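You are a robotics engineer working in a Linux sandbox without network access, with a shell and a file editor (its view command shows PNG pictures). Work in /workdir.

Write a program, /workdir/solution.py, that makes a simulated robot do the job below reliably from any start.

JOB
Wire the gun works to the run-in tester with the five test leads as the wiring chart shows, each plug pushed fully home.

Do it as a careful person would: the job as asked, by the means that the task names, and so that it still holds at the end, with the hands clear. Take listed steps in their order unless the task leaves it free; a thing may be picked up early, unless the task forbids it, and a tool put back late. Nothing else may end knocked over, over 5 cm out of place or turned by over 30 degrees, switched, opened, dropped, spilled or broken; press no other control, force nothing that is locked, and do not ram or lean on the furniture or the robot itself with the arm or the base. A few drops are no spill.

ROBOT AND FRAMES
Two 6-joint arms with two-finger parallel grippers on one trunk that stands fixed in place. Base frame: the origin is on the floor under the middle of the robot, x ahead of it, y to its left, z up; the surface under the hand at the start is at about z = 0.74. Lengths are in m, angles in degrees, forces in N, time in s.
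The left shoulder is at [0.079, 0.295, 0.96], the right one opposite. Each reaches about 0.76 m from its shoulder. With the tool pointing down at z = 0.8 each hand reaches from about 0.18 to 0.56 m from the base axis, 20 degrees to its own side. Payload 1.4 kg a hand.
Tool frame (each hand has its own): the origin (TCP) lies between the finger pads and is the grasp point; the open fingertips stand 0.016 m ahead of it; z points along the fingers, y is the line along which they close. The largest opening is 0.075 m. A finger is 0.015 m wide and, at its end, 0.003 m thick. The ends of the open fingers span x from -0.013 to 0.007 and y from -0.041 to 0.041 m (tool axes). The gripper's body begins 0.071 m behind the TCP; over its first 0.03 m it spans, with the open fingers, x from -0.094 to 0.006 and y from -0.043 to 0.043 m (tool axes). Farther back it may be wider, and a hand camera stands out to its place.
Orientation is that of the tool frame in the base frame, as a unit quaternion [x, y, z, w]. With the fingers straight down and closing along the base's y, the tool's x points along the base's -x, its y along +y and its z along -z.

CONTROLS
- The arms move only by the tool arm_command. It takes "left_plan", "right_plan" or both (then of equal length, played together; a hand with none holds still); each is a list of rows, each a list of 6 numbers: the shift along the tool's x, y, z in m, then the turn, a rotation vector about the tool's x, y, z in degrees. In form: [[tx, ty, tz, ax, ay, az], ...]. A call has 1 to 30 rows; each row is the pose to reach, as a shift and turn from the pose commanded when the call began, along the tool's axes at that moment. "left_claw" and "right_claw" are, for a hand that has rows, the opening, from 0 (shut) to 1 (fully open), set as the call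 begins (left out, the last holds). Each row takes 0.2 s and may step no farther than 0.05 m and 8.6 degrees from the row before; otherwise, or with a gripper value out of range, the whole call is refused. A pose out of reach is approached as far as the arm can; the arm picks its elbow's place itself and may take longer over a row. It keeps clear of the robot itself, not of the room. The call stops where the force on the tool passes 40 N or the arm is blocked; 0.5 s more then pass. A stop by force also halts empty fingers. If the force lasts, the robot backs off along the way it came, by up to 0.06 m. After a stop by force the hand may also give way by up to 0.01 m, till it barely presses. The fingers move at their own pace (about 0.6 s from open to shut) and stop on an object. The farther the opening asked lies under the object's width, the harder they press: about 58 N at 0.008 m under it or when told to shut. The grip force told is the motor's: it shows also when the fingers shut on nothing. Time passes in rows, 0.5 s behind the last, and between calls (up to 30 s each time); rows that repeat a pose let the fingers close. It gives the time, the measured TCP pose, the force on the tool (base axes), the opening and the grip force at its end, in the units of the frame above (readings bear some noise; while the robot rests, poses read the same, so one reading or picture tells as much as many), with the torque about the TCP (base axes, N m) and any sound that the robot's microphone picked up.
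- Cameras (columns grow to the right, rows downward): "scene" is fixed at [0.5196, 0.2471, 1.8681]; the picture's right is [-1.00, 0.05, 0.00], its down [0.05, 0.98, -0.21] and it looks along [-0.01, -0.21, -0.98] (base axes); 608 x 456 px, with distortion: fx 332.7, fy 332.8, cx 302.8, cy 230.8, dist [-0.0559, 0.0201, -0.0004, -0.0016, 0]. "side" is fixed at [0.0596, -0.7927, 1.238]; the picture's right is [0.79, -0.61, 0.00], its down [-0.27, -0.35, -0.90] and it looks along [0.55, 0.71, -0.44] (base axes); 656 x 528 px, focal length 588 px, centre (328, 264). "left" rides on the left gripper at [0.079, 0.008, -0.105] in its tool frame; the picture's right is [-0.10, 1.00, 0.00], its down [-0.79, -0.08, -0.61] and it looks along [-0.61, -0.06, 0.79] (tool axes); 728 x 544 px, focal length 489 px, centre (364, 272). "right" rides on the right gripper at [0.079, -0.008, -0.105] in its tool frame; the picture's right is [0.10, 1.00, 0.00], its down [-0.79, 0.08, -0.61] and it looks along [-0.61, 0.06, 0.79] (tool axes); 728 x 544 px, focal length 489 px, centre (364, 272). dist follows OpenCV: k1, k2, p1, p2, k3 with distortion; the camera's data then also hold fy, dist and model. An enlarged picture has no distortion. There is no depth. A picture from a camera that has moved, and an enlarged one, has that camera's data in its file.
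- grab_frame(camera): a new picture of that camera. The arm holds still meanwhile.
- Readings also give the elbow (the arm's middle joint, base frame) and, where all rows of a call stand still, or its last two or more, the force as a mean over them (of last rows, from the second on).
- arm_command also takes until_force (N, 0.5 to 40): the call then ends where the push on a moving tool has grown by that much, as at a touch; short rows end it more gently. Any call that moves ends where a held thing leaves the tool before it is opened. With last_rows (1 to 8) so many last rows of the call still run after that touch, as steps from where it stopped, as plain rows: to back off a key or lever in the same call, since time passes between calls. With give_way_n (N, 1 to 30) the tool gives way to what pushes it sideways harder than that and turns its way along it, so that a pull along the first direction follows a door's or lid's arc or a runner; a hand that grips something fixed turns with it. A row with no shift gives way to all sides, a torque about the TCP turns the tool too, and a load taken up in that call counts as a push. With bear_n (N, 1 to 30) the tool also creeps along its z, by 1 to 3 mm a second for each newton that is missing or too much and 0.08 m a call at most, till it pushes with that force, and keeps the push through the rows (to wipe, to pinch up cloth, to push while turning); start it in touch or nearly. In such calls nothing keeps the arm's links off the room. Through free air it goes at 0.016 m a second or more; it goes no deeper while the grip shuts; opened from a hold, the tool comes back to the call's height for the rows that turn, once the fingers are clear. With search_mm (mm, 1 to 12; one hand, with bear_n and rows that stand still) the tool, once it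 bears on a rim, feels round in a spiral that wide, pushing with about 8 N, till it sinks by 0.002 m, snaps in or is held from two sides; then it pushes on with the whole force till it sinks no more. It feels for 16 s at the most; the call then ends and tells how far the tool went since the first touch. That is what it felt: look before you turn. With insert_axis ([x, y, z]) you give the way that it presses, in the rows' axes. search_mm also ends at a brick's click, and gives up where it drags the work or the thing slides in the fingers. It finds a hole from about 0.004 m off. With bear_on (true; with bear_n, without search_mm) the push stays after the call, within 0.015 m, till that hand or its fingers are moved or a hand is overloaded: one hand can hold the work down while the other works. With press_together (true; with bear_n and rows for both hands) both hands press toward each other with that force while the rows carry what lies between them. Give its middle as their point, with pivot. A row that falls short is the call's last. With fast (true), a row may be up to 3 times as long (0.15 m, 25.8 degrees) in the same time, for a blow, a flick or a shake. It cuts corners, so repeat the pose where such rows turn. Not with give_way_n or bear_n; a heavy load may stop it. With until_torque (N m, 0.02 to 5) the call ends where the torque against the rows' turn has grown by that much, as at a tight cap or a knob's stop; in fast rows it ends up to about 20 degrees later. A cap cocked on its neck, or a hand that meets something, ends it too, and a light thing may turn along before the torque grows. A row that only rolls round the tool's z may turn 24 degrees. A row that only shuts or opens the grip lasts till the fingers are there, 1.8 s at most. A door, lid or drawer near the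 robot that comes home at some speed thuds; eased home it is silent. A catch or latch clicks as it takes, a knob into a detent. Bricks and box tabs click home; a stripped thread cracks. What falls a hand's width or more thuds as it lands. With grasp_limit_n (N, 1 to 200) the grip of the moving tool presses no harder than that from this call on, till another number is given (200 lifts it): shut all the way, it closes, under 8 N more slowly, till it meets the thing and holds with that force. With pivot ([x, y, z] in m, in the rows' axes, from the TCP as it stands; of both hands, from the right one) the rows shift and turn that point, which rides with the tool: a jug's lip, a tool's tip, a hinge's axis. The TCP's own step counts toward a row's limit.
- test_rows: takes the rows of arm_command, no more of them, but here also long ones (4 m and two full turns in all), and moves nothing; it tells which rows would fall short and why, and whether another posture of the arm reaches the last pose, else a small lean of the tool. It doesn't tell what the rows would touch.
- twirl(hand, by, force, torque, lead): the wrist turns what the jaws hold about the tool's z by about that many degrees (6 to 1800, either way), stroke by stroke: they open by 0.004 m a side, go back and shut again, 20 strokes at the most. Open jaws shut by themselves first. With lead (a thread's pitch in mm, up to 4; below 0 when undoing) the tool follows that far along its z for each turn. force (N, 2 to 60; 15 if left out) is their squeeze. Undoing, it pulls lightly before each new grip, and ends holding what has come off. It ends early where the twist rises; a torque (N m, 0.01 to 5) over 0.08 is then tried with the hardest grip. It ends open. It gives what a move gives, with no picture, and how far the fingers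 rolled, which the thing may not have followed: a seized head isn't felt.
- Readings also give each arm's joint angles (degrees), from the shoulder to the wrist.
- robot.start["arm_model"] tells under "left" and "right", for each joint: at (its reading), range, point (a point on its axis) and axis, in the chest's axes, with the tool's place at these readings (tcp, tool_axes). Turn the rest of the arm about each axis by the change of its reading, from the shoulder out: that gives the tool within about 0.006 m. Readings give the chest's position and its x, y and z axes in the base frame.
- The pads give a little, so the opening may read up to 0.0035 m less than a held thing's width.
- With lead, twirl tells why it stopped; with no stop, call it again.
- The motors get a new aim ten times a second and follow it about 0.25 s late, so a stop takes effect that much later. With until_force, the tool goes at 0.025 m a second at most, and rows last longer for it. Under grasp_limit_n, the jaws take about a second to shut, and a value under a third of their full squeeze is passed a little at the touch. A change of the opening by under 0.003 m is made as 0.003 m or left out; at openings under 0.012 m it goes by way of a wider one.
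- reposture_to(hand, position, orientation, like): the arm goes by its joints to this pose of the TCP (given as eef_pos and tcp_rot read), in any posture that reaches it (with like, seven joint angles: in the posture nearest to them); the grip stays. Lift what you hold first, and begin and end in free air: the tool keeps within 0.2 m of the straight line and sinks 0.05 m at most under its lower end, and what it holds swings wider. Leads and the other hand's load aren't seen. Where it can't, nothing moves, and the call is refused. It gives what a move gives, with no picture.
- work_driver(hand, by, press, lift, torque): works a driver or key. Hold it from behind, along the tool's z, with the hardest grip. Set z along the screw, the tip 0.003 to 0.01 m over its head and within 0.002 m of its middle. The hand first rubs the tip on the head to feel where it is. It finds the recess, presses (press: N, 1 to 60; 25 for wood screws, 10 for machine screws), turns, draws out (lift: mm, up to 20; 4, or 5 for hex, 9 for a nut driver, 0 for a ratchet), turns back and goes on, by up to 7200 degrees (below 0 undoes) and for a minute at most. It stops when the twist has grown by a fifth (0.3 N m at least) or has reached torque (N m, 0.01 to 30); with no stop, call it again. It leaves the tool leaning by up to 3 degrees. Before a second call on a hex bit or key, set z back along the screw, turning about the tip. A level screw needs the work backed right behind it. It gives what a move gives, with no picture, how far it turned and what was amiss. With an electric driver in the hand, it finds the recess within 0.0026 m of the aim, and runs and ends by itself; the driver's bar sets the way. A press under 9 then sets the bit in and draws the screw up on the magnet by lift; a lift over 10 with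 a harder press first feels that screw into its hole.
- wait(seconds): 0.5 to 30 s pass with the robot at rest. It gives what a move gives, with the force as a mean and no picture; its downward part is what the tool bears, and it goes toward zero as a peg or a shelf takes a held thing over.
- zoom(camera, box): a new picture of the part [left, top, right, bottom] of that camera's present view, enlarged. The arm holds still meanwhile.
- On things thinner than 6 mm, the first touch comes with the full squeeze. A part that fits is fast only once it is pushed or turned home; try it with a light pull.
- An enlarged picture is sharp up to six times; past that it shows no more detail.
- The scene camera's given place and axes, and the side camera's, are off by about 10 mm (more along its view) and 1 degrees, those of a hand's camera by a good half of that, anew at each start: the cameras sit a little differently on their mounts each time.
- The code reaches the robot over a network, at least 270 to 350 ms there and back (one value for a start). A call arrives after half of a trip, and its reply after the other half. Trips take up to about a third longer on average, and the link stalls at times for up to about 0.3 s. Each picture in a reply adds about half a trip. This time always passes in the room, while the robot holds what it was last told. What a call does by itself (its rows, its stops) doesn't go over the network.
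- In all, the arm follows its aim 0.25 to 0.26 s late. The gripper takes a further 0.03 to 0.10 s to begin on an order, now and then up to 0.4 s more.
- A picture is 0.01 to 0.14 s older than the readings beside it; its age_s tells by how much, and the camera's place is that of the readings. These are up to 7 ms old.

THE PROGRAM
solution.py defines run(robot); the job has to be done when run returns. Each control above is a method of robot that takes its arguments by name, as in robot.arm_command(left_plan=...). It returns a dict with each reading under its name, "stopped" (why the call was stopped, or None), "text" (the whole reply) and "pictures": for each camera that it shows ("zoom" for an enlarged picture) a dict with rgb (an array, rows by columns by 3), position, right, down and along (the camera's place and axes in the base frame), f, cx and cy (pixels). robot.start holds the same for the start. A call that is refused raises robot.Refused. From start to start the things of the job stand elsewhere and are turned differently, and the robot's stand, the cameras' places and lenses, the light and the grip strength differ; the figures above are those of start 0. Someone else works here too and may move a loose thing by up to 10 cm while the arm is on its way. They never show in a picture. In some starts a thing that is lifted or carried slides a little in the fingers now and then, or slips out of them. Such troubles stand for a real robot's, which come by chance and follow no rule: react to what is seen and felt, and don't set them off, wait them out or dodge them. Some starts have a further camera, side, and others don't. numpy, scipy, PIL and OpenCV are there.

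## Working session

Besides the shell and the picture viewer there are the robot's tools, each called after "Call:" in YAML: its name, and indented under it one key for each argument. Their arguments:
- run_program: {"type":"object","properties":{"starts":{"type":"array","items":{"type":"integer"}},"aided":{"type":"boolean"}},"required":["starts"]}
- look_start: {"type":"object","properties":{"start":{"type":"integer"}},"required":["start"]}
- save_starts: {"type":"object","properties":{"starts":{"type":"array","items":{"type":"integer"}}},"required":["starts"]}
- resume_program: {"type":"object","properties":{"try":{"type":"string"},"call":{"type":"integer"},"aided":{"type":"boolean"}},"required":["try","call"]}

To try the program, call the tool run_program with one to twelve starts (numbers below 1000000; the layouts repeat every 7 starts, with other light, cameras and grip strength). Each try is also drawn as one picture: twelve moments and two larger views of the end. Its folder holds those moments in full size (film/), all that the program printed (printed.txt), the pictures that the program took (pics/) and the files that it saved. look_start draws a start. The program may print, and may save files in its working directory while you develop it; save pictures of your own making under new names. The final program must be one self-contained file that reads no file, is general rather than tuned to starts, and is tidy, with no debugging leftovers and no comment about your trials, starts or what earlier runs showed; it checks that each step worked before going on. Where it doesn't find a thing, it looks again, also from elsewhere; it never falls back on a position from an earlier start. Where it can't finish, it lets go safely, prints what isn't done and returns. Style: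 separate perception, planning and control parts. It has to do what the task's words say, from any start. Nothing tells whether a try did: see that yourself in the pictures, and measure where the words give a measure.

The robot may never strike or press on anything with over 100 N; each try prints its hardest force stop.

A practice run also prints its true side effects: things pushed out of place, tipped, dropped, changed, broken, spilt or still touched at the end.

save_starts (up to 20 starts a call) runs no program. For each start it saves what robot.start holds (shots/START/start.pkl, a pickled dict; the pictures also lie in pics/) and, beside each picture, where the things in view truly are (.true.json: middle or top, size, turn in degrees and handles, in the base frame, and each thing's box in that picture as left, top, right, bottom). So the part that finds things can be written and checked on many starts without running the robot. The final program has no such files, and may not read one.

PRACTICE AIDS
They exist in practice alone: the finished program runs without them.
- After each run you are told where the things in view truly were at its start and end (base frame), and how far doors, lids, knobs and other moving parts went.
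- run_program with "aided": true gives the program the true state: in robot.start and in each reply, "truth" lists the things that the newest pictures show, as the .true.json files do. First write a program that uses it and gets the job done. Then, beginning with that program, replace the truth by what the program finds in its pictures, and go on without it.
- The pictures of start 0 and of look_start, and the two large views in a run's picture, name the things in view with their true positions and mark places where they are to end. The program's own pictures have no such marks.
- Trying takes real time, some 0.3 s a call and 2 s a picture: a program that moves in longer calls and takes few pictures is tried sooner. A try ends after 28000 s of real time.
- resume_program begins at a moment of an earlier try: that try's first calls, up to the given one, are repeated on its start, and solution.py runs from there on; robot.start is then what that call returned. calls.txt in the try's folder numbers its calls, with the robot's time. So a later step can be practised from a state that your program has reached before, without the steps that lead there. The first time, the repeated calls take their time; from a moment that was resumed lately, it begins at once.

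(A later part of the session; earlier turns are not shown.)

```bash
cd /workdir && ls && cat build.sh && wc -l src/*.py && cat src/a_geometry.py src/b_panels.py
```

```text
__pycache__
ba0.py
ba1.py
ba2.py
ba3.py
build.sh
core.py
dev.py
ex.py
hold.py
ins.py
lib.py
pan.py
pics
runs
sheet.py
shots
solution.py
src
start0
t1.py
t2.py
t3.py
t4.py
t5.py
t6.py
t_cal.py
t_pan.py
t_plug.py
t_tip.py
tmp
#!/bin/bash
cd /workdir; cat src/*.py > core.py
  188 src/a_geometry.py
  249 src/b_panels.py
  147 src/c_plugs.py
   89 src/d_calib.py
  103 src/e_bench.py
  161 src/h_arm.py
   79 src/i_survey.py
 1016 total
"""Wires the gun works to the run-in tester with the five test leads."""

from functools import cached_property

import cv2
import numpy as np
from scipy import ndimage
from scipy.optimize import least_squares
from scipy.spatial.transform import Rotation

# =============================================================================
# Geometry
# =============================================================================

X, Y, Z = np.eye(3)
TOOL_DOWN = np.diag([-1.0, 1.0, -1.0])


def pose(position=(0, 0, 0), rotation=np.eye(3)):
    result = np.eye(4)
    result[:3, :3] = rotation
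    result[:3, 3] = position
    return result


def inverse(frame):
    return pose(-frame[:3, :3].T @ frame[:3, 3], frame[:3, :3].T)


def apply(frame, points):
    return np.asarray(points, float) @ frame[:3, :3].T + frame[:3, 3]


def shifted(frame, offset):
    """The frame moved by an offset given in base axes."""
    return pose(frame[:3, 3] + offset, frame[:3, :3])


def turn(vector):
    return cv2.Rodrigues(np.asarray(vector, float))[0]


def turn_vector(rotation):
    return Rotation.from_matrix(rotation).as_rotvec()


def small_pose(values):
    """A pose from a shift and a rotation vector."""
    return pose(values[:3], turn(values[3:6]))


def pose_error(frame, reference):
    """Shift and rotation vector, in base axes, from the reference to the frame."""
    return np.r_[frame[:3, 3] - reference[:3, 3],
                 turn_vector(frame[:3, :3] @ reference[:3, :3].T)]


def yawed(degrees):
    return turn(np.radians(degrees) * Z)


def yaw_of(direction):
    return np.degrees(np.arctan2(direction[1], direction[0]))


def wrap(degrees):
    return (degrees + 180.0) % 360.0 - 180.0


def unit(vector):
    return vector / np.linalg.norm(vector, axis=-1, keepdims=True)


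def box_corners(low, high):
    """A box's corners, indexed by their side along x, y and z."""
    return np.stack(np.meshgrid(*zip(low, high), indexing="ij"), -1)


def lattice(corners, counts):
    """Points spread evenly through the solid that eight corners span."""
    shares = [np.linspace([1.0, 0.0], [0.0, 1.0], count) for count in counts]
    return np.einsum("ai,bj,ck,ijkx->abcx", *shares, corners).reshape(-1, 3)


def box_distance(points, frame, low, high):
    """How far points lie outside a box; negative inside it."""
    local = apply(inverse(frame), points)
    beyond = np.maximum(np.subtract(low, local), local - high)
    return np.linalg.norm(np.maximum(beyond, 0), axis=-1) + np.minimum(beyond.max(-1), 0)


def tool_rotation(heading, tilt=0.0, lean=0.0):
    """The camera faces the heading, the fingers tilt toward it and lean about it."""
    return Rotation.from_euler("ZXY", [heading, lean, -tilt], degrees=True).as_matrix() @ TOOL_DOWN


def tool_angles(rotation):
    heading, lean, pitch = Rotation.from_matrix(rotation @ TOOL_DOWN).as_euler("ZXY", degrees=True)
    return np.array([heading, -pitch, lean])


def line(start, end, speed):
    """Poses for rows along a straight line that eases in and out."""
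    angles = tool_angles(start[:3, :3])
    swing = tool_angles(end[:3, :3]) - angles
    shift = end[:3, 3] - start[:3, 3]
    rows = max(np.linalg.norm(shift) / (0.2 * speed), np.abs(swing).sum() / 8.0)
    pace = np.ones(int(np.ceil(rows)) + 1)
    pace[[0, -1]] = 0.5
    return [pose(start[:3, 3] + share * shift, tool_rotation(*(angles + share * swing)))
            for share in np.cumsum(pace) / pace.sum()]


FINGER_SECTIONS = ((0.015, -0.007, 0.003), (-0.009, -0.030, 0.008), (-0.031, -0.050, 0.016),
                   (-0.041, -0.062, 0.021), (-0.055, -0.094, 0.026))        # z, front x, thickness
HAND_BOXES = (((-0.094, -0.047, -0.101), (0.012, 0.047, -0.055)),           # body, wrist, camera
              ((-0.075, -0.035, -0.180), (0.012, 0.035, -0.101)),
              ((0.010, -0.026, -0.130), (0.100, 0.026, -0.095)))


def gripper_parts(gap):
    """The hand's convex parts as points in the tool's frame, its camera last."""
    parts = []
    for side in (-1, 1):
        for sections in zip(FINGER_SECTIONS, FINGER_SECTIONS[1:]):
            corners = [[[(x, side * (gap / 2 + y), z) for y in (0, thickness)] for x in (front, 0.006)]
                       for z, front, thickness in sections]
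            parts.append(lattice(np.array(corners), (4, 6, 2)))
    return parts + [lattice(box_corners(*box), (6, 6, 4)) for box in HAND_BOXES]


class Kinematics:
    """One arm's joints, from the robot's own arm model."""

    def __init__(self, model, chest):
        self.used = [i for i, axis in enumerate(model["axis"]) if np.linalg.norm(axis) > 0.5]
        self.home = np.array(model["at"])[self.used]
        self.limits = np.array(model["range"])[self.used]
        self.axes = unit(np.array(model["axis"])[self.used]) @ chest[:3, :3].T
        self.points = apply(chest, np.array(model["point"])[self.used])
        tool_axes = Rotation.from_matrix(np.array(model["tool_axes"]).T).as_matrix()
        self.tool = chest @ pose(model["tcp"], tool_axes)

    def chain(self, joints):
        """The tool's pose with every joint's axis and a point on it."""
        frame, axes, points = np.eye(4), [], []
        for axis, point, angle in zip(self.axes, self.points, np.radians(joints - self.home)):
            axes.append(frame[:3, :3] @ axis)
            points.append(apply(frame, point))
            rotation = turn(axis * angle)
            frame = frame @ pose(point - rotation @ point, rotation)
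        return frame @ self.tool, np.array(axes), np.array(points)

    def jacobian(self, joints, point=(0, 0, 0)):
        """Shift and turn, per radian of each joint, of a point given in the tool's frame."""
        tool, axes, points = self.chain(joints)
        return np.c_[np.cross(axes, apply(tool, point) - points), axes].T

    def bearing(self, points):
        """The direction, in degrees, in which points lie from the shoulder."""
        return yaw_of((np.asarray(points)[..., :2] - self.points[0, :2]).T)

    def solve(self, target, seed=None):
        """Joint angles for a pose, whatever their limits, or None out of reach."""
        joints = np.array([self.bearing(target[:3, 3]), 30, 90, 50, 90, 0] if seed is None else seed)
        weights = np.array([1, 1, 1, 0.2, 0.2, 0.2])
        for _ in range(30):
            tool, axes, points = self.chain(joints)
            error = pose_error(target, tool) * weights
            if np.linalg.norm(error) < 1e-4:
                joints[5] = wrap(joints[5])
                return joints
            jacobian = np.c_[np.cross(axes, tool[:3, 3] - points), axes].T * weights[:, None]
            change = np.linalg.solve(jacobian.T @ jacobian + 1e-5 * np.eye(6), jacobian.T @ error)
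            joints = joints + np.degrees(change * min(1.0, 0.5 / np.abs(change).max()))
            joints[2] = max(joints[2], 20.0)
        return None

    def room(self, joints):
        """Degrees left to the nearest joint limit or to a stretched elbow."""
        if joints is None:
            return -90.0
        to_limits = np.minimum(joints - self.limits[:, 0], self.limits[:, 1] - joints)
        return min(to_limits.min(), joints[2] - 35.0)

    def reaches(self, target, margin=4.0):
        return self.room(self.solve(target)) > margin


# =============================================================================
# Perception: pictures
# =============================================================================


class View:
    """A colour-balanced picture with the pose of its camera."""

    def __init__(self, picture, camera, balance):
        self.rgb = picture["rgb"].astype(np.float32) * np.float32(balance)
        self.focal = picture["f"]
        self.centre = np.array([picture["cx"], picture["cy"]])
        self.camera = camera
        self.hidden = np.zeros(self.rgb.shape[:2], np.uint8)

    @cached_property
    def hsv(self):
        return cv2.cvtColor(cv2.GaussianBlur(self.rgb, (0, 0), 0.8) / 255, cv2.COLOR_RGB2HSV)

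    @cached_property
    def tones(self):
        """The picture smoothed, on a scale that gives dark and bright edges a like weight."""
        return cv2.GaussianBlur(np.sqrt(self.rgb), (0, 0), max(0.7, self.focal / 1300))

    def hide(self, points, frame):
        """Marks the part of the picture that a convex body covers."""
        ahead = apply(inverse(self.camera) @ frame, points)[:, 2] > 0.015
        if ahead.sum() > 2:
            paint_hull(self.hidden, self.project(points[ahead], frame))

    def scale(self, point):
        """Pixels per metre at a point."""
        return self.focal / np.linalg.norm(point - self.camera[:3, 3])

    def project(self, points, frame=np.eye(4)):
        """Pixels of points that are given in a frame."""
        local = apply(inverse(self.camera) @ frame, points)
        return self.centre + self.focal * local[..., :2] / np.maximum(local[..., 2:], 1e-3)

    def ray(self, pixels):
        flat = (np.asarray(pixels, float) - self.centre) / self.focal
        return np.concatenate([flat, np.ones_like(flat[..., :1])], -1) @ self.camera[:3, :3].T

    def on_level(self, pixels, height):
        """Where the pixels' rays come down to a height; far away where they do not."""
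        rays = self.ray(pixels)
        return self.camera[:3, 3] + rays * (height - self.camera[2, 3]) / np.minimum(rays[..., 2:], -1e-3)


def sample(image, pixels):
    """Interpolated values at a grid of pixels, NaN outside the picture."""
    where = np.clip(pixels - 0.5, -10, 10000).astype(np.float32)
    return cv2.remap(image, where[..., 0], where[..., 1], cv2.INTER_LINEAR,
                     borderMode=cv2.BORDER_CONSTANT, borderValue=(np.nan,) * 3)


def paint_hull(image, pixels):
    corners = np.rint((np.clip(pixels, -30000, 30000) - 0.5) * 16).astype(np.int32)
    cv2.fillConvexPoly(image, cv2.convexHull(corners), 1, shift=4)


def colour_balance(rgb):
    """Channel gains that make the bench top grey."""
    pixels = rgb[::4, ::4].reshape(-1, 3).astype(float)
    pixels = pixels[(pixels.min(1) > 60) & (pixels.max(1) < 235)]
    pixels = pixels[np.ptp(pixels, axis=1) < 0.25 * pixels.max(1)]
    return 1.0 / np.median(pixels / pixels.mean(1, keepdims=True), axis=0)


def strongest_rise(profiles, steps):
    """Where each profile rises most steeply, favouring its middle; NaN where it does not."""
    slope = ndimage.gaussian_filter1d(np.nan_to_num(np.gradient(profiles, axis=1)), 1.0, axis=1,
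                                      mode="nearest")
    before, here, after = slope[:, :-2], slope[:, 1:-1], slope[:, 2:]
    peaks = np.where((here > before) & (here >= after), here, 0.0)
    best = np.argmax(peaks * np.exp(-0.5 * (steps[1:-1] / steps[-1]) ** 2), axis=1)
    before, here, after, peak = (a[np.arange(len(best)), best] for a in (before, here, after, peaks))
    fraction = 0.5 * (before - after) / np.minimum(before - 2 * here + after, -1e-9)
    return np.where(peak > 0, steps[best + 1] + fraction * (steps[1] - steps[0]), np.nan)


def find_fingertips(view):
    """Pixels of the two open fingers' far corners, the picture's left one first."""
    grey = cv2.GaussianBlur(view.rgb.max(2), (0, 0), 0.8)
    bench = np.median(grey[: len(grey) // 3])
    dark = cv2.morphologyEx((grey < 0.62 * bench).astype(np.uint8), cv2.MORPH_OPEN, np.ones((3, 3)))
    tips = []
    for columns in (slice(0, int(view.centre[0])), slice(int(view.centre[0]), None)):
        _, parts, stats, _ = cv2.connectedComponentsWithStats(dark[:, columns])
        if len(stats) < 2:
            return None
        rows, cols = np.nonzero(parts == 1 + np.argmax(stats[1:, cv2.CC_STAT_AREA]))
        top = rows < rows.min() + 4
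        tips.append([cols[top].mean() + columns.start + 0.5, rows.min() + 0.5])
    return np.array(tips)


# =============================================================================
# Perception: the two socket panels
# A panel's frame: origin at its middle socket, x into it, y to the left, z up.
# =============================================================================

NOMINAL_BENCH_Z = 0.74
SOCKET_PITCH = 0.044
SOCKET_HEIGHT = 0.032
RING_INNER, RING_OUTER = 0.00621, 0.00943
LABEL_HALF_WIDTH, LABEL_HALF_HEIGHT, LABEL_RISE = 0.02009, 0.00563, 0.0199
PANEL_TOP = 0.03418
TOP_LABEL_HALF_WIDTH, TOP_LABEL_FRONT, TOP_LABEL_BACK = 0.02057, 0.00504, 0.02024
SOCKET_OFFSETS = SOCKET_PITCH * np.arange(2, -3, -1)
PAINT_BLUENESS = {"tester": 0.42, "gun works": -0.85}


def panel_edges():
    """Points on the printed edges: place, way to the paint, face normal, and ring or label."""
    edges = []
    for y in SOCKET_OFFSETS:
        for angle in np.arange(16) * np.pi / 8:
            way = np.cos(angle) * Y + np.sin(angle) * Z
            edges += [(y * Y + RING_OUTER * way, way, -X, True),
                      (y * Y + RING_INNER * way, -way, -X, True)]
        top_middle = (TOP_LABEL_FRONT + TOP_LABEL_BACK) / 2 * X + PANEL_TOP * Z
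        labels = [(LABEL_RISE * Z, LABEL_HALF_WIDTH, LABEL_HALF_HEIGHT, Z, -X),
                  (top_middle, TOP_LABEL_HALF_WIDTH, (TOP_LABEL_BACK - TOP_LABEL_FRONT) / 2, X, Z)]
        for middle, half_width, half_height, up, normal in labels:
            middle = middle + y * Y
            for side in (-1, 1):
                edges += [(middle + t * half_width * Y + side * half_height * up, side * up, normal, False)
                          for t in np.linspace(-0.87, 0.87, 9)]
                edges += [(middle + side * half_width * Y + t * half_height * up, side * Y, normal, False)
                          for t in (-0.6, 0.0, 0.6)]
    return [np.array(column) for column in zip(*edges)]


PANEL_EDGES = panel_edges()


def paint_map(view, kind):
    """About 1 where the picture has that panel's paint, 0 where it is grey."""
    rgb = cv2.GaussianBlur(view.rgb, (0, 0), 0.7)
    blueness = (rgb[..., 2] - rgb[..., 0]) / (rgb.mean(2) + 15)
    return np.clip(blueness / PAINT_BLUENESS[kind], -0.2, 1.3)


def search_panel(view, kind, guess, span, sockets_needed):
    """A rough pose from the row of rings, looked for within a span to either side of a guess."""
    y, z = np.meshgrid(np.arange(span + 0.12, -span - 0.12, -0.001), np.arange(0.07, -0.07, -0.001))
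    grid = np.stack([0 * y, y, z], -1)
    paint = np.nan_to_num(sample(paint_map(view, kind), view.project(grid, guess)))
    radius = np.hypot(*np.mgrid[-12:13, -12:13]) * 0.001
    printed = ((radius > RING_INNER) & (radius < RING_OUTER)) | (radius < 0.0028)
    painted = ~printed & (radius < 0.0125)
    kernel = (painted / painted.sum() - printed / printed.sum()).astype(np.float32)
    response = cv2.filter2D(paint, -1, kernel)
    response *= cv2.filter2D(np.float32(paint > 0.4), -1, np.float32(painted / painted.sum())) > 0.8
    near = np.clip(ndimage.maximum_filter(response, 5), 0, 0.35)
    best = (0.0, None)
    for pitch in SOCKET_PITCH * 1000 * np.arange(0.76, 1.3, 0.03):
        for slope in np.arange(-0.18, 0.19, 0.03):
            steps = np.rint(np.outer(np.arange(-2, 3), [pitch * slope, pitch])).astype(int)
            total = sum(np.roll(near, -step, (0, 1)) for step in steps) * (np.abs(y) <= span)
            if total.max() > best[0]:
                best = (total.max(), np.unravel_index(total.argmax(), total.shape) + steps)
    model, seen = [], []
    for offset, (row, column) in zip(SOCKET_OFFSETS, best[1] if best[0] else []):
        window = np.s_[max(row - 4, 0):row + 5, max(column - 4, 0):column + 5]
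        if response[window].size and response[window].max() > 0.15:
            model.append(offset * Y)
            seen.append(grid[window].reshape(-1, 3)[response[window].argmax()])
    if len(model) < sockets_needed:
        return None
    pixels = view.project(seen, guess)

    def residuals(change):
        return np.r_[(view.project(model, guess @ small_pose(change)) - pixels).ravel(), change[3:] / 0.04]

    return guess @ small_pose(least_squares(residuals, np.zeros(6), x_scale=0.01).x)


def fit_panel(view, kind, guess, shift_doubt=0.02, turn_doubt=0.1):
    """The pose that lays rings and labels on the picture, and how many edge points agree."""
    points, ways, normals, on_ring = PANEL_EDGES
    paint = paint_map(view, kind)
    smooth = cv2.GaussianBlur(view.rgb, (0, 0), 0.7)
    brightest, grey = smooth.max(2), smooth.mean(2)
    facing = (unit(apply(inverse(guess), view.camera[:3, 3]) - points) * normals).sum(1) > 0.25
    pixel = 0.5 * view.focal / 490
    doubt = np.repeat([shift_doubt, turn_doubt], 3)
    change = np.zeros(6)
    for reach in (0.003, 0.002, 0.0012, 0.001):
        panel = guess @ small_pose(change)
        steps = np.linspace(-reach, reach, 25)
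        lines = view.project(points[:, None] + steps[:, None] * ways[:, None], panel)
        if reach > 0.0015:
            profiles = sample(paint, lines)
        else:
            profiles = np.where(on_ring[:, None], sample(brightest, lines), -sample(grey, lines))
        found = points + np.nan_to_num(rise := strongest_rise(profiles, steps))[:, None] * ways
        sides = view.project(found[:, None] + np.array([[-0.001], [0.0013]]) * ways[:, None], panel)
        (inside, outside), (light_inside, light_outside) = sample(paint, sides).T, sample(grey, sides).T
        good = facing & np.isfinite(rise) & (outside > 0.35) & (outside - inside > 0.15)
        good &= on_ring | (light_inside > 1.15 * light_outside)
        if good.sum() < 15:
            return guess, 0
        pixels = view.project(found[good], panel)
        along = view.project((found + 0.001 * np.cross(normals, ways))[good], panel) - pixels
        across = unit(along[:, ::-1] * [-1, 1])

        def misses(values):
            seen = view.project(points[good], guess @ small_pose(values))
            return ((seen - pixels) * across).sum(1) / pixel

        change = robust_fit(misses, change, doubt, 3.0 if reach > 0.0015 else 1.0)
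    return guess @ small_pose(change), int((np.abs(misses(change)) < 1.5).sum())


def sight_panel(view, kind, guess, span=0.05):
    """The panel's pose where it shows clearly near a guess, else None."""
    rough = search_panel(view, kind, guess, span, 4)
    panel, agreeing = (None, 0) if rough is None else fit_panel(view, kind, rough)
    return panel if agreeing > 230 else None


def locate_panel(view, kind):
    """The panel's pose without a guess, from the foot of a large patch of its paint."""
    paint = cv2.morphologyEx(np.uint8(paint_map(view, kind) > 0.55), cv2.MORPH_OPEN, np.ones((7, 7)))
    _, parts, stats, _ = cv2.connectedComponentsWithStats(paint)
    for part in 1 + np.argsort(-stats[1:, cv2.CC_STAT_AREA])[:3]:
        ground = view.on_level(np.argwhere(parts == part)[:, ::-1], NOMINAL_BENCH_Z)
        foot = ground[ground[:, 0] < np.percentile(ground[:, 0], 2) + 0.025]
        guess = pose([foot[:, 0].min(), np.median(foot[:, 1]), NOMINAL_BENCH_Z + SOCKET_HEIGHT])
        panel = sight_panel(view, kind, guess, 0.1) if np.linalg.norm(guess[:2, 3]) < 0.9 else None
        if panel is not None:
            return panel
    return None


def robust_fit(misses, values, doubt, tolerance, rounds=4):
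    """Gauss-Newton steps that discount outliers and keep each value within its doubt of zero."""
    for _ in range(rounds):
        now = misses(values)
        slopes = np.array([misses(values + 1e-3 * d * e) - now
                           for d, e in zip(doubt, np.eye(len(values)))]).T / 1e-3
        weights = 1.0 / (1.0 + (now / tolerance) ** 2)
        normal = slopes.T @ (weights[:, None] * slopes) + np.eye(len(values))
        values = values - doubt * np.linalg.solve(normal, slopes.T @ (weights * now) + values / doubt)
    return values
```

```bash
cd /workdir && cat src/c_plugs.py src/d_calib.py
```

```text
# =============================================================================
# Perception: leads and plugs
# A plug's frame: origin in the middle of the body's front face, x along the pin.
# =============================================================================

LEAD_COLOURS = {            # hue, hue tolerance, least saturation
    "brown": (20.0, 8.0, 0.28),
    "blue": (-136.0, 9.0, 0.40),
    "green": (132.0, 16.0, 0.26),
    "red": (1.5, 8.0, 0.38),
    "yellow": (44.0, 11.0, 0.38),
}
PLUG_RADIUS = 0.007
PIN_LENGTH = 0.014
BODY_LENGTH = 0.0325
PLUG_MIDDLE = -0.014 * X
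OUTLINE_POINTS = 90


def tube(sections, squareness):
    """Vertices of a body along x, from (x, half width) sections."""
    angles = (np.arange(24) + 0.5) * np.pi / 12
    ring = np.c_[0 * angles, np.cos(angles), np.sin(angles)]
    ring /= ((np.abs(ring) ** squareness).sum(1) ** (1 / squareness))[:, None]
    return np.concatenate([x * X + half_width * ring for x, half_width in sections])


PLUG_BODY = tube([(0.0, 0.006), (-0.0012, 0.007), (-0.0283, 0.007), (-BODY_LENGTH, 0.0048)], 3.7)
PLUG_TAIL = tube([(-BODY_LENGTH, 0.0027), (-0.046, 0.0017)], 2.0)


def lead_mask(view, colour):
    """Where the picture has a lead's colour."""
    centre, tolerance, least = LEAD_COLOURS[colour]
    hue, saturation, value = view.hsv.transpose(2, 0, 1)
    return (np.abs(wrap(hue - centre)) < tolerance) & (saturation > least) & (value > 0.11)


def plug_outline(view, plug):
    """Points of the body on its outline in the picture, with the outward normals there."""
    pixels = view.project(PLUG_BODY, plug)
    corners = cv2.convexHull(pixels.astype(np.float32), returnPoints=False).ravel()
    following = np.roll(corners, -1)
    sides = pixels[following] - pixels[corners]
    ends = np.cumsum(np.linalg.norm(sides, axis=1))
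    places = (np.arange(OUTLINE_POINTS) + 0.5) * ends[-1] / OUTLINE_POINTS
    side = np.searchsorted(ends, places)
    left = ((ends[side] - places) / np.linalg.norm(sides[side], axis=1))[:, None]
    points = PLUG_BODY[corners[side]] * left + PLUG_BODY[following[side]] * (1 - left)
    return points, unit(sides[side][:, ::-1] * [1, -1])


def plug_evidence(view, colour):
    """1 where the picture has the lead's colour, 0 where it may be covered, -1 elsewhere."""
    others = np.any([lead_mask(view, other) for other in LEAD_COLOURS if other != colour], axis=0)
    return np.float32(np.where(others | (view.hidden > 0), 0, np.where(lead_mask(view, colour), 1, -1)))


def plug_match(view, evidence, plug):
    """How well a plug at this pose explains the evidence, 1 at best."""
    body, tail = view.project(PLUG_BODY, plug), view.project(PLUG_TAIL, plug)
    margin = 0.0035 * view.scale(plug[:3, 3])
    both = np.r_[body, tail]
    low = np.maximum(np.floor(both.min(0) - margin), 0).astype(int)
    high = np.maximum(np.ceil(both.max(0) + margin), 0).astype(int)
    patch = evidence[low[1]:high[1], low[0]:high[0]]
    if not patch.size:
        return 0.0
    inside = np.zeros(patch.shape, np.uint8)
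    paint_hull(inside, body - low)
    paint_hull(inside, tail - low)
    around = (cv2.distanceTransform(1 - inside, cv2.DIST_L2, 3) < margin) & (inside == 0)
    area = sum(cv2.contourArea(cv2.convexHull(np.float32(part))) for part in (body, tail))
    return (patch[inside > 0].sum() - 0.8 * (patch[around] > 0).sum()) / area


def plug_edges(view, colour, plug, reach):
    """Outline points paired with the edges of the lead's colour found within a reach of them."""
    points, normals = plug_outline(view, plug)
    scale = view.scale(plug[:3, 3])
    steps = np.linspace(-reach, reach, 41) * scale
    pixels = view.project(points, plug)
    profiles = sample(view.tones, pixels[:, None] + steps[:, None] * normals[:, None])
    slopes = np.linalg.norm(np.nan_to_num(np.gradient(profiles, axis=1)), axis=2)
    rise = strongest_rise(np.cumsum(slopes, axis=1) - slopes / 2, steps)
    found = pixels + np.nan_to_num(rise)[:, None] * normals
    sides = found[:, None] + max(0.0005 * scale, 1.8) * np.array([[-1], [1]]) * normals[:, None]
    inside, outside = np.nan_to_num(sample(view.tones, sides)).transpose(1, 0, 2)
    hue, saturation, _ = cv2.cvtColor(inside[None] ** 2 / 255, cv2.COLOR_RGB2HSV)[0].T
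    good = np.isfinite(rise) & (np.linalg.norm(inside - outside, axis=1) > 1.0)
    good &= (np.abs(wrap(hue - LEAD_COLOURS[colour][0])) < LEAD_COLOURS[colour][1] + 6) & (saturation > 0.15)
    good &= sample(np.float32(view.hidden), sides).max(1) < 0.5
    return points[good], found[good], normals[good], max(0.00015 * scale, 0.5)


def fit_plug(views, colour, guess, doubt, reaches=(0.003, 0.0018, 0.001)):
    """The pose that lays the plug's outline on the views, and the share of it that agrees."""
    change = np.zeros(6)
    for reach in reaches:
        plug = guess @ small_pose(change)
        edges = [plug_edges(view, colour, plug, reach) for view in views]

        def misses(values):
            moved = guess @ small_pose(values)
            return np.concatenate([((view.project(points, moved) - found) * normals).sum(1) / error
                                   for view, (points, found, normals, error) in zip(views, edges)])

        if sum(len(points) for points, *_ in edges) < 8:
            return guess, 0.0
        change = robust_fit(misses, change, np.array(doubt), 1.5)
    return guess @ small_pose(change), (np.abs(misses(change)) < 2.0).sum() / (OUTLINE_POINTS * len(views))


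def find_plugs(view, colour, places):
    """The plugs of one lead that lie on a level grid of places in this view, as (match, pose)."""
    evidence = plug_evidence(view, colour)
    top_view = np.nan_to_num(sample(np.maximum(evidence, 0), view.project(places)))
    top_view *= np.linalg.norm(places - view.camera[:3, 3], axis=-1) < 0.55
    blobs = cv2.GaussianBlur(top_view, (0, 0), 2.5) - cv2.GaussianBlur(top_view, (0, 0), 9)
    peaks = np.argwhere((blobs == ndimage.maximum_filter(blobs, 11)) & (blobs > 0.28))
    plugs = []
    for row, column in sorted(peaks, key=lambda peak: -blobs[tuple(peak)])[:5]:
        def lying(yaw, slide):
            return pose(places[row, column], yawed(yaw)) @ pose(slide * X - PLUG_MIDDLE)

        def match(plug):
            return plug_match(view, evidence, plug)

        axis = max(range(0, 360, 12), key=lambda yaw: match(lying(yaw, 0.0)))
        for yaw in (axis, axis + 180):
            rough = max((lying(yaw, slide) for slide in np.arange(-0.009, 0.01, 0.003)), key=match)
            plug, _ = fit_plug([view], colour, rough, (0.005, 0.005, 0.0001, 0.002, 0.002, 0.2))
            plugs.append((match(plug), plug))
    return plugs


def distinct_plugs(plugs, least_match):
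    """The best match at each place, best first."""
    distinct = []
    for match, plug in sorted(plugs, key=lambda fit: -fit[0]):
        middle = apply(plug, PLUG_MIDDLE)
        if match > least_match and all(np.linalg.norm(middle - apply(other, PLUG_MIDDLE)) > 0.014
                                       for _, other in distinct):
            distinct.append((match, plug))
    return distinct


# =============================================================================
# Perception: where the hands and their cameras truly are
# =============================================================================

HANDS = ("left", "right")
FULL_OPENING = 0.075
FINGERTIP = np.array([0.0065, 0.0015, 0.014])       # its far corner, with the fingers shut


def reported_camera(picture):
    axes = np.c_[picture["right"], picture["down"], picture["along"]]
    return pose(picture["position"], Rotation.from_matrix(axes).as_matrix())


class HandModel:
    """The difference between an arm's readings and the truth: joint offsets, sag, camera mount."""

    SAG = np.radians([0.035, 0.035, 0.09, 0.5, 0.4, 0.2])       # per N m of load
    PLAY = np.radians([0.1, 0.0, 0.0, 0.15, 0.12, 0.05])
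    DOUBT = np.r_[np.radians([0.4, 0.4, 0.4, 1.2, 1.2, 1.2]),
                  np.radians([0.001, 0.02, 0.04, 0.25, 0.25, 0.2]),
                  0.006, 0.006, 0.008, np.radians([0.6, 0.6, 0.6])]

    def __init__(self, kinematics, nominal_mount):
        self.kinematics = kinematics
        self.nominal_mount = nominal_mount
        self.values = np.zeros(len(self.DOUBT))

    @property
    def mount(self):
        return self.nominal_mount @ small_pose(self.values[12:])

    def correction(self, joints, swing=0.0, effort=0.0):
        """Takes a read pose to the true one, given the first joint's last way and the joints' push."""
        tool, axes, points = self.kinematics.chain(joints)
        weights = [((points[1] + points[2]) / 2, 13, 2), ((points[2] + points[3]) / 2, 10, 3),
                   (points[3], 4, 3), (points[4], 4, 4), (apply(tool, [-0.035, 0, -0.11]), 8, 6)]
        torque = np.zeros(6) - effort
        for centre, newtons, carriers in weights:
            lever = (centre - points)[:carriers]
            torque[:carriers] += newtons * (axes[:carriers, 1] * lever[:, 0] - axes[:carriers, 0] * lever[:, 1])
        slack = np.r_[np.clip(2 * torque[0] - swing, -1, 1), np.tanh(torque[1:] / 0.1)]
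        change = self.values[:6] + (self.SAG + self.values[6:12]) * torque + self.PLAY * slack
        return self.kinematics.chain(joints + np.degrees(change))[0] @ inverse(tool)

    def camera(self, shot):
        """The true pose of the camera for a shot."""
        read = reported_camera(shot.picture)
        return self.correction(shot.joints, shot.swing, shot.effort) @ read @ small_pose(self.values[12:])


class Shot:
    """A hand camera's picture with the arm's state at that time."""

    effort = 0.0

    def __init__(self, arm, picture):
        self.picture, self.hand, self.gap = picture, arm.hand, arm.gap
        self.joints, self.swing, self.effort = arm.joints, arm.swing, arm.effort


def calibrate(models, panels, sightings, fingertips):
    """Adjusts both hand models and both panels' poses to all that the cameras saw of them."""
    kinds, size = list(panels), len(HandModel.DOUBT)
    doubt = np.r_[np.tile(HandModel.DOUBT, 2), np.tile([0.05, 0.05, 0.05, 0.2], len(kinds))]
    upright = {kind: pose(panel[:3, 3], yawed(yaw_of(panel[:, 0]))) for kind, panel in panels.items()}

    def adopt(values):
        for i, hand in enumerate(HANDS):
            models[hand].values = values[i * size:(i + 1) * size]
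        for kind, (x, y, z, yaw) in zip(kinds, values[2 * size:].reshape(-1, 4)):
            panels[kind] = upright[kind] @ small_pose([x, y, z, 0, 0, yaw])

    def misses(values):
        adopt(values)
        result = [pose_error(models[shot.hand].camera(shot) @ seen, panels[kind])
                  / np.repeat([0.0005, np.radians(0.17)], 3) for shot, kind, seen in sightings]
        for shot, pixels in fingertips:
            corners = (FINGERTIP + shot.gap / 2 * Y) * [[1, -1, 1], [1, 1, 1]]
            view = View(dict(shot.picture, rgb=np.zeros(3)), models[shot.hand].mount, 1.0)
            result.append((view.project(corners) - pixels).ravel() / 1.0)
        return np.concatenate(result)

    values = np.r_[models["left"].values, models["right"].values, np.zeros(4 * len(kinds))]
    for tolerance in (30.0, 5.0, 2.0):
        values = robust_fit(misses, values, doubt, tolerance, rounds=2)
    return np.median(np.abs(misses(values)))
```

```bash
cd /workdir && cat src/e_bench.py src/h_arm.py src/i_survey.py
```

```text
# =============================================================================
# Perception: the bench and what is on it
# =============================================================================

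CELL = 0.002
PLACES = np.stack(np.meshgrid(np.arange(0.14, 0.8, CELL), np.arange(-0.72, 0.72, CELL), indexing="ij"), -1)
UNSEEN, BARE, OTHER = -3, -2, -1        # a cell holds one of these, or the number of a lead
PANEL_BOXES = {"tester": [((0.0, -0.119, -0.032), (0.100, 0.119, 0.035))],
               "gun works": [((0.0, -0.119, -0.032), (0.030, 0.119, 0.035)),
                             ((0.03, -0.119, -0.032), (0.120, 0.119, 0.050))]}
CHART_BOX = ((0.15, -0.27, -0.032), (0.36, 0.27, 0.31))         # from between the panels
SEATED_PLUG_BOX = ((-0.042, -0.008, -0.008), (0.0, 0.008, 0.008))


class Bench:
    """The fixtures, the plugs that are home, and what the latest views show of the loose leads."""

    def __init__(self, panels, wiring):
        self.panels, self.wiring = panels, wiring
        self.height = np.mean([panel[2, 3] for panel in panels.values()]) - SOCKET_HEIGHT
        self.seated = set()
        self.top = np.zeros(PLACES.shape[:2], np.uint8)
        self.forget()

    def forget(self):
        """Drops the views, once a lead may have moved."""
        self.cells = np.full(PLACES.shape[:2], UNSEEN)
        self.views, self.found = [], {}

    def socket(self, colour, kind):
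        return self.panels[kind] @ pose(SOCKET_OFFSETS[self.wiring[colour][kind]] * Y)

    def open_ends(self, colour):
        return [kind for kind in self.panels if (colour, kind) not in self.seated]

    def obstacles(self):
        """Boxes, as (frame, low, high), round all that stands fast on the bench."""
        between = pose(np.mean([panel[:3, 3] for panel in self.panels.values()], axis=0),
                       self.panels["tester"][:3, :3])
        return ([(panel, *box) for kind, panel in self.panels.items() for box in PANEL_BOXES[kind]]
                + [(self.socket(*end), *SEATED_PLUG_BOX) for end in self.seated] + [(between, *CHART_BOX)])

    def clearance(self, points):
        return np.min([box_distance(points, *box) for box in self.obstacles()], axis=0)

    def level(self, rise):
        return np.dstack([PLACES, np.full(PLACES.shape[:2], self.height + rise)])

    def screen(self, view):
        """Hides the fixtures in a view, so that their paint is not taken for a lead."""
        for frame, low, high in self.obstacles():
            view.hide(lattice(box_corners(np.subtract(low, 0.002), np.add(high, 0.002)), (8, 8, 8)), frame)
        return view

    def absorb(self, view):
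        """Enters a view in the map."""
        self.views.append(self.screen(view))
        _, saturation, value = view.hsv.transpose(2, 0, 1)
        shown = np.where((saturation < 0.2) & (value > 0.17), BARE, OTHER)
        for number, colour in enumerate(LEAD_COLOURS):
            shown[lead_mask(view, colour)] = number
        shown[view.hidden > 0] = UNSEEN
        places = self.level(0.002)
        pixels = np.float32(np.clip(view.project(places) - 0.5, -10, 10000))
        cells = cv2.remap(np.int16(shown), pixels[..., 0], pixels[..., 1], cv2.INTER_NEAREST,
                          borderMode=cv2.BORDER_CONSTANT, borderValue=UNSEEN)
        seen = (cells != UNSEEN) & (unit(view.camera[:3, 3] - places)[..., 2] > 0.5)
        self.cells[seen] = cells[seen]
        plain = cv2.morphologyEx(np.uint8(seen & (cells == BARE)), cv2.MORPH_OPEN, np.ones((15, 15)))
        if plain.any():
            outline = cv2.convexHull(cv2.findNonZero(plain | self.top))
            cv2.fillConvexPoly(self.top, outline, 1)

    @staticmethod
    def at(chart, points):
        """A map's values at points."""
        index = np.rint((np.asarray(points)[..., :2] - PLACES[0, 0]) / CELL).astype(int)
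        return chart[tuple(np.moveaxis(np.clip(index, 0, np.array(chart.shape) - 1), -1, 0))]

    def room_to_edge(self):
        return CELL * cv2.distanceTransform(np.pad(self.top, 1), cv2.DIST_L2, 5)[1:-1, 1:-1]

    def room_to_leads(self):
        """Each cell's distance from anything that is not bare bench."""
        taken = cv2.medianBlur(np.uint8(self.cells == UNSEEN), 5) | (self.cells >= 0) | (self.top == 0)
        return CELL * cv2.distanceTransform(np.uint8(taken == 0), cv2.DIST_L2, 5)

    def loose_plugs(self, colour, least_match=0.55):
        """The lead's plugs that the views show lying on the bench, as (match, pose), best first."""
        for number, view in enumerate(self.views):
            if (number, colour) not in self.found:
                self.found[number, colour] = find_plugs(view, colour, self.level(PLUG_RADIUS))
        plugs = [fit for number in range(len(self.views)) for fit in self.found[number, colour]
                 if self.at(self.top, apply(fit[1], PLUG_MIDDLE))]
        return distinct_plugs(plugs, least_match)[:len(self.open_ends(colour))]

    def is_covered(self, colour):
        """Whether another lead lies across this one."""
        own = self.cells == list(LEAD_COLOURS).index(colour)
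        steps = [(a, b) for a in range(5) for b in range(-4, 5) if 2.5 < np.hypot(a, b) < 4.5]
        between = np.any([np.roll(own, (a, b), (0, 1)) & np.roll(own, (-a, -b), (0, 1)) for a, b in steps], axis=0)
        return (between & (self.cells >= 0) & ~own & (self.top > 0)).sum() > 2

# =============================================================================
# Control: one arm
# =============================================================================

JOINT_STIFFNESS = np.array([80.0, 75.0, 65.0, 10.5, 10.0, 9.0])         # N m per radian
TRAVEL_HEIGHT = 0.86


class Setback(Exception):
    """A step that went wrong; a new look and a new plan may mend it."""


class Arm:
    """One arm: its readings, corrected by its model, and straight moves to true poses."""

    def __init__(self, robot, hand):
        start = robot.start
        chest = pose(start["chest position"],
                     Rotation.from_matrix(np.array(start["chest axes"]).T).as_matrix())
        self.robot, self.hand = robot, hand
        self.side = 1 if hand == "left" else -1
        self.kinematics = Kinematics(start["arm_model"][hand], chest)
        self.joints, self.swing, self.effort = self.kinematics.home, 0.0, np.zeros(6)
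        self.note(start)
        self.commanded = self.read
        camera = reported_camera(start["pictures"][hand])
        self.model = HandModel(self.kinematics, inverse(self.read) @ camera)
        self.frame = start["pictures"][hand]
        self.balance = np.ones(3)
        self.sounds = ""

    def note(self, reply):
        def reading(name):
            return np.array(reply[f"{self.hand}_{name}"], float)

        joints = reading("joint angles")[self.kinematics.used]
        self.swing = float(np.clip(self.swing + (joints[0] - self.joints[0]) / 0.25, -1, 1))
        self.joints = joints
        self.read = pose(reading("eef_pos"), Rotation.from_quat(reading("tcp_rot")).as_matrix())
        self.gap = float(reading("finger_gap"))
        self.force = reading("wrist_force")

    @property
    def pose(self):
        """Where the tool truly is."""
        return self.model.correction(self.joints, self.swing, self.effort) @ self.read

    def play(self, commands, opening=None, **options):
        """Commands these poses one after another; False where the robot stopped on the way."""
        if opening is not None:
            options[f"{self.hand}_claw"] = float(np.clip(opening / FULL_OPENING, 0, 1))
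        for first in range(0, len(commands), 20):
            part = commands[first:first + 20]
            steps = [inverse(self.commanded) @ command for command in part]
            rows = [np.r_[step[:3, 3], np.degrees(turn_vector(step[:3, :3]))].tolist() for step in steps]
            reply = self.robot.arm_command(**{f"{self.hand}_plan": rows}, **options)
            self.note(reply)
            self.sounds += "".join(line for line in reply["text"].splitlines() if line.startswith("heard"))
            self.commanded = part[-1]
            if reply["stopped"]:
                self.commanded, self.effort = self.read, np.zeros(6)
                return False
        return True

    def path(self, targets, speed):
        """Commands that go through true poses in straight lines; None where one is out of reach."""
        commands, joints = [self.commanded], self.joints
        least_room = min(0.0, self.kinematics.room(joints) - 3.0)
        for target in targets:
            end = self.kinematics.solve(target)
            if end is None:
                return None
            for command in line(commands[-1], inverse(self.model.correction(end)) @ target, speed):
                joints = self.kinematics.solve(command, joints)
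                if self.kinematics.room(joints) < least_room:
                    return None
                commands.append(command)
        return commands[1:] + commands[-1:]

    def move(self, *targets, speed=0.22, opening=None):
        commands = self.path(targets, speed)
        if commands is None:
            raise Setback(f"the {self.hand} hand cannot reach its goal")
        if not self.play(commands, opening):
            raise Setback(f"the {self.hand} hand was stopped on its way")

    def travel(self, target, height=TRAVEL_HEIGHT, opening=None):
        """Goes up, over and down to a pose, by way of an easy posture if need be."""
        over = [shifted(frame, max(height - frame[2, 3], 0.0) * Z) for frame in (self.pose, target)]
        middle = (over[0][:3, 3] + over[1][:3, 3]) / 2
        easy = pose(middle, tool_rotation(self.kinematics.bearing(middle), 10))
        start = over[:1] if self.pose[2, 3] < height - 0.005 else []
        end = over[1:] + [target] if target[2, 3] < height - 0.005 else [target]
        self.move(*(start + end if self.path(start + end, 0.22) else start + [easy] + end), opening=opening)

    def adjust(self, point, change=np.zeros(6), push=np.zeros(3), **options):
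        """Shifts and turns a point of the tool a little, and adds to the force that it pushes with.

        The joints are springs, so each is aimed ahead by just what the force will bend it.
        """
        jacobian = self.kinematics.jacobian(self.joints, point)
        effort = jacobian[:3].T @ push
        step = np.degrees(np.linalg.solve(jacobian, change) + effort / JOINT_STIFFNESS)
        self.effort = self.effort + effort
        return self.shift_aim(step, **options)

    def shift_aim(self, step, pace=3.0, rest=1, **options):
        """Changes the joints' aim by a step, at a pace in degrees a row."""
        chain = self.kinematics.chain
        aim = self.kinematics.solve(chain(self.joints)[0] @ inverse(self.read) @ self.commanded, self.joints)
        if aim is None:
            raise Setback(f"the {self.hand} arm is at the end of its reach")
        base = self.commanded @ inverse(chain(aim)[0])
        rows = int(np.abs(step).max() / pace) + 2
        commands = [base @ chain(aim + step * share)[0] for share in np.arange(1, rows + 1) / rows]
        return self.play(commands + commands[-1:] * rest, **options)

    def relax(self):
        """Takes back the push."""
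        effort, self.effort = self.effort, np.zeros(6)
        if effort.any():
            self.shift_aim(-np.degrees(effort / JOINT_STIFFNESS))

    def settle(self, target, tolerance=0.001, rounds=3):
        """Works off what friction and sag leave between the tool and a target."""
        for _ in range(rounds):
            error = pose_error(target, self.pose)
            if np.linalg.norm(error[:3]) < tolerance:
                break
            if np.linalg.norm(error[:3]) > 0.04 or not self.adjust(np.zeros(3), error):
                raise Setback(f"the {self.hand} hand is held back")

    def set_fingers(self, opening):
        return self.play([self.commanded] * 2, opening)

    def shoot(self, point=None, width=180):
        """A picture, or an enlarged one of so many pixels round a point."""
        if point is None:
            return Shot(self, self.robot.grab_frame(camera=self.hand)["pictures"][self.hand])
        whole = np.array(self.frame["rgb"].shape[1::-1])
        size = whole * width / whole[0]
        middle = View(self.frame, self.pose @ self.model.mount, 1.0).project(point)
        corner = np.clip(middle - size / 2, 0, whole - size)
        reply = self.robot.zoom(camera=self.hand, box=[int(edge) for edge in (*corner, *(corner + size))])
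        return Shot(self, reply["pictures"]["zoom"])

    def view(self, shot):
        return View(shot.picture, self.model.camera(shot), self.balance)

    def look(self, point=None, width=180):
        """A view in which the hand itself is hidden."""
        view = self.view(self.shoot(point, width))
        for part in gripper_parts(self.gap)[:-1]:
            view.hide(part, self.pose)
        return view

    def viewpoint(self, point, rotation, distance, row=140.0):
        """The tool pose that has a point at this distance and row, midway across the picture."""
        sight = self.model.mount[:3, :3] @ unit(np.array([0.0, row - self.frame["cy"], self.frame["f"]]))
        return pose(point - rotation @ (self.model.mount[:3, 3] + distance * sight), rotation)

# =============================================================================
# Control: getting to know the bench
# =============================================================================

OWN_PANEL = {"left": "tester", "right": "gun works"}
OWN_VIEWS = ((0, 25, 0, 0.22), (0, 5, 0, 0.25), (50, 20, 0, 0.26), (50, 35, -20, 0.26), (0, 38, -20, 0.25),
             (-30, 30, 25, 0.27), (-65, 35, 0, 0.30), (-55, 15, 0, 0.27))
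ACROSS_VIEWS = ((-45, 25, -5, 0.29), (-25, 30, -15, 0.26), (0, 30, -35, 0.25), (15, 10, -30, 0.27))


class Unfinished(Exception):
    """A step that cannot be carried through."""


def park(arm):
    arm.travel(pose([0.27, arm.side * 0.46, 0.95], tool_rotation(0)))


def discover_panel(arm, kind):
    for x, y in ((0.40, 0.13), (0.33, 0.13), (0.40, 0.0), (0.40, 0.26), (0.40, -0.1), (0.30, 0.0)):
        arm.move(pose([x, arm.side * y, 0.93], tool_rotation(0, 25)), opening=FULL_OPENING)
        shot = arm.shoot()
        arm.balance = colour_balance(shot.picture["rgb"])
        panel = locate_panel(arm.view(shot), kind)
        if panel is not None:
            return pose(panel[:3, 3], yawed(yaw_of(panel[:, 0])))
    raise Unfinished(f"the {kind} was not found")


def tour_panels(arm, panels):
    """Pictures of both panels from many postures, with the panels as the camera saw them."""
    shots, sightings = [], []
    for kind in sorted(panels, key=lambda kind: kind != OWN_PANEL[arm.hand]):
        for heading, tilt, lean, distance in OWN_VIEWS if kind == OWN_PANEL[arm.hand] else ACROSS_VIEWS:
            rotation = panels[kind][:3, :3] @ tool_rotation(arm.side * heading, tilt, arm.side * lean)
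            target = arm.viewpoint(panels[kind][:3, 3], rotation, distance, row=130)
            if arm.path([target], 0.22):
                arm.move(target)
                shots.append((arm.shoot(), kind))
    arm.balance = np.median([colour_balance(shot.picture["rgb"]) for shot, _ in shots], axis=0)
    for shot, kind in shots:
        view = arm.view(shot)
        panel = sight_panel(view, kind, panels[kind])
        if panel is not None:
            sightings.append((shot, kind, inverse(view.camera) @ panel))
    fingers = np.percentile([shot.picture["rgb"] for shot, _ in shots], 85, axis=0)
    fingertips = find_fingertips(View(dict(shots[0][0].picture, rgb=fingers), np.eye(4), 1.0))
    if len(sightings) < 5 or fingertips is None:
        raise Unfinished(f"the {arm.hand} camera could not be set against the panels")
    return sightings, (shots[0][0], fingertips)


def survey(arms):
    """Finds both panels and learns from them how each arm's readings are off."""
    panels, sightings, fingertips = {}, [], []
    park(arms["left"])
    for hand in ("right", "left"):
        panels[OWN_PANEL[hand]] = discover_panel(arms[hand], OWN_PANEL[hand])
        if hand == "right":
            park(arms[hand])
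    for hand in HANDS:
        seen, tips = tour_panels(arms[hand], panels)
        sightings += seen
        fingertips.append(tips)
        park(arms[hand])
    calibrate({hand: arm.model for hand, arm in arms.items()}, panels, sightings, fingertips)
    return panels


SCAN_POSES = ((0.26, 0.42, 0.94, -10, 0.075), (0.37, 0.48, 0.97, 0, 0.0), (0.47, 0.40, 0.97, 3, 0.075),
              (0.38, 0.16, 0.97, 0, 0.0), (0.28, 0.10, 0.94, -10, 0.075))       # x, y, z, tilt, opening


def scan(arm, bench):
    """Looks over the arm's half of the bench."""
    for x, y, z, tilt, opening in SCAN_POSES:
        arm.travel(pose([x, arm.side * y, z], tool_rotation(0, tilt)), opening=opening)
        bench.absorb(arm.look())
```

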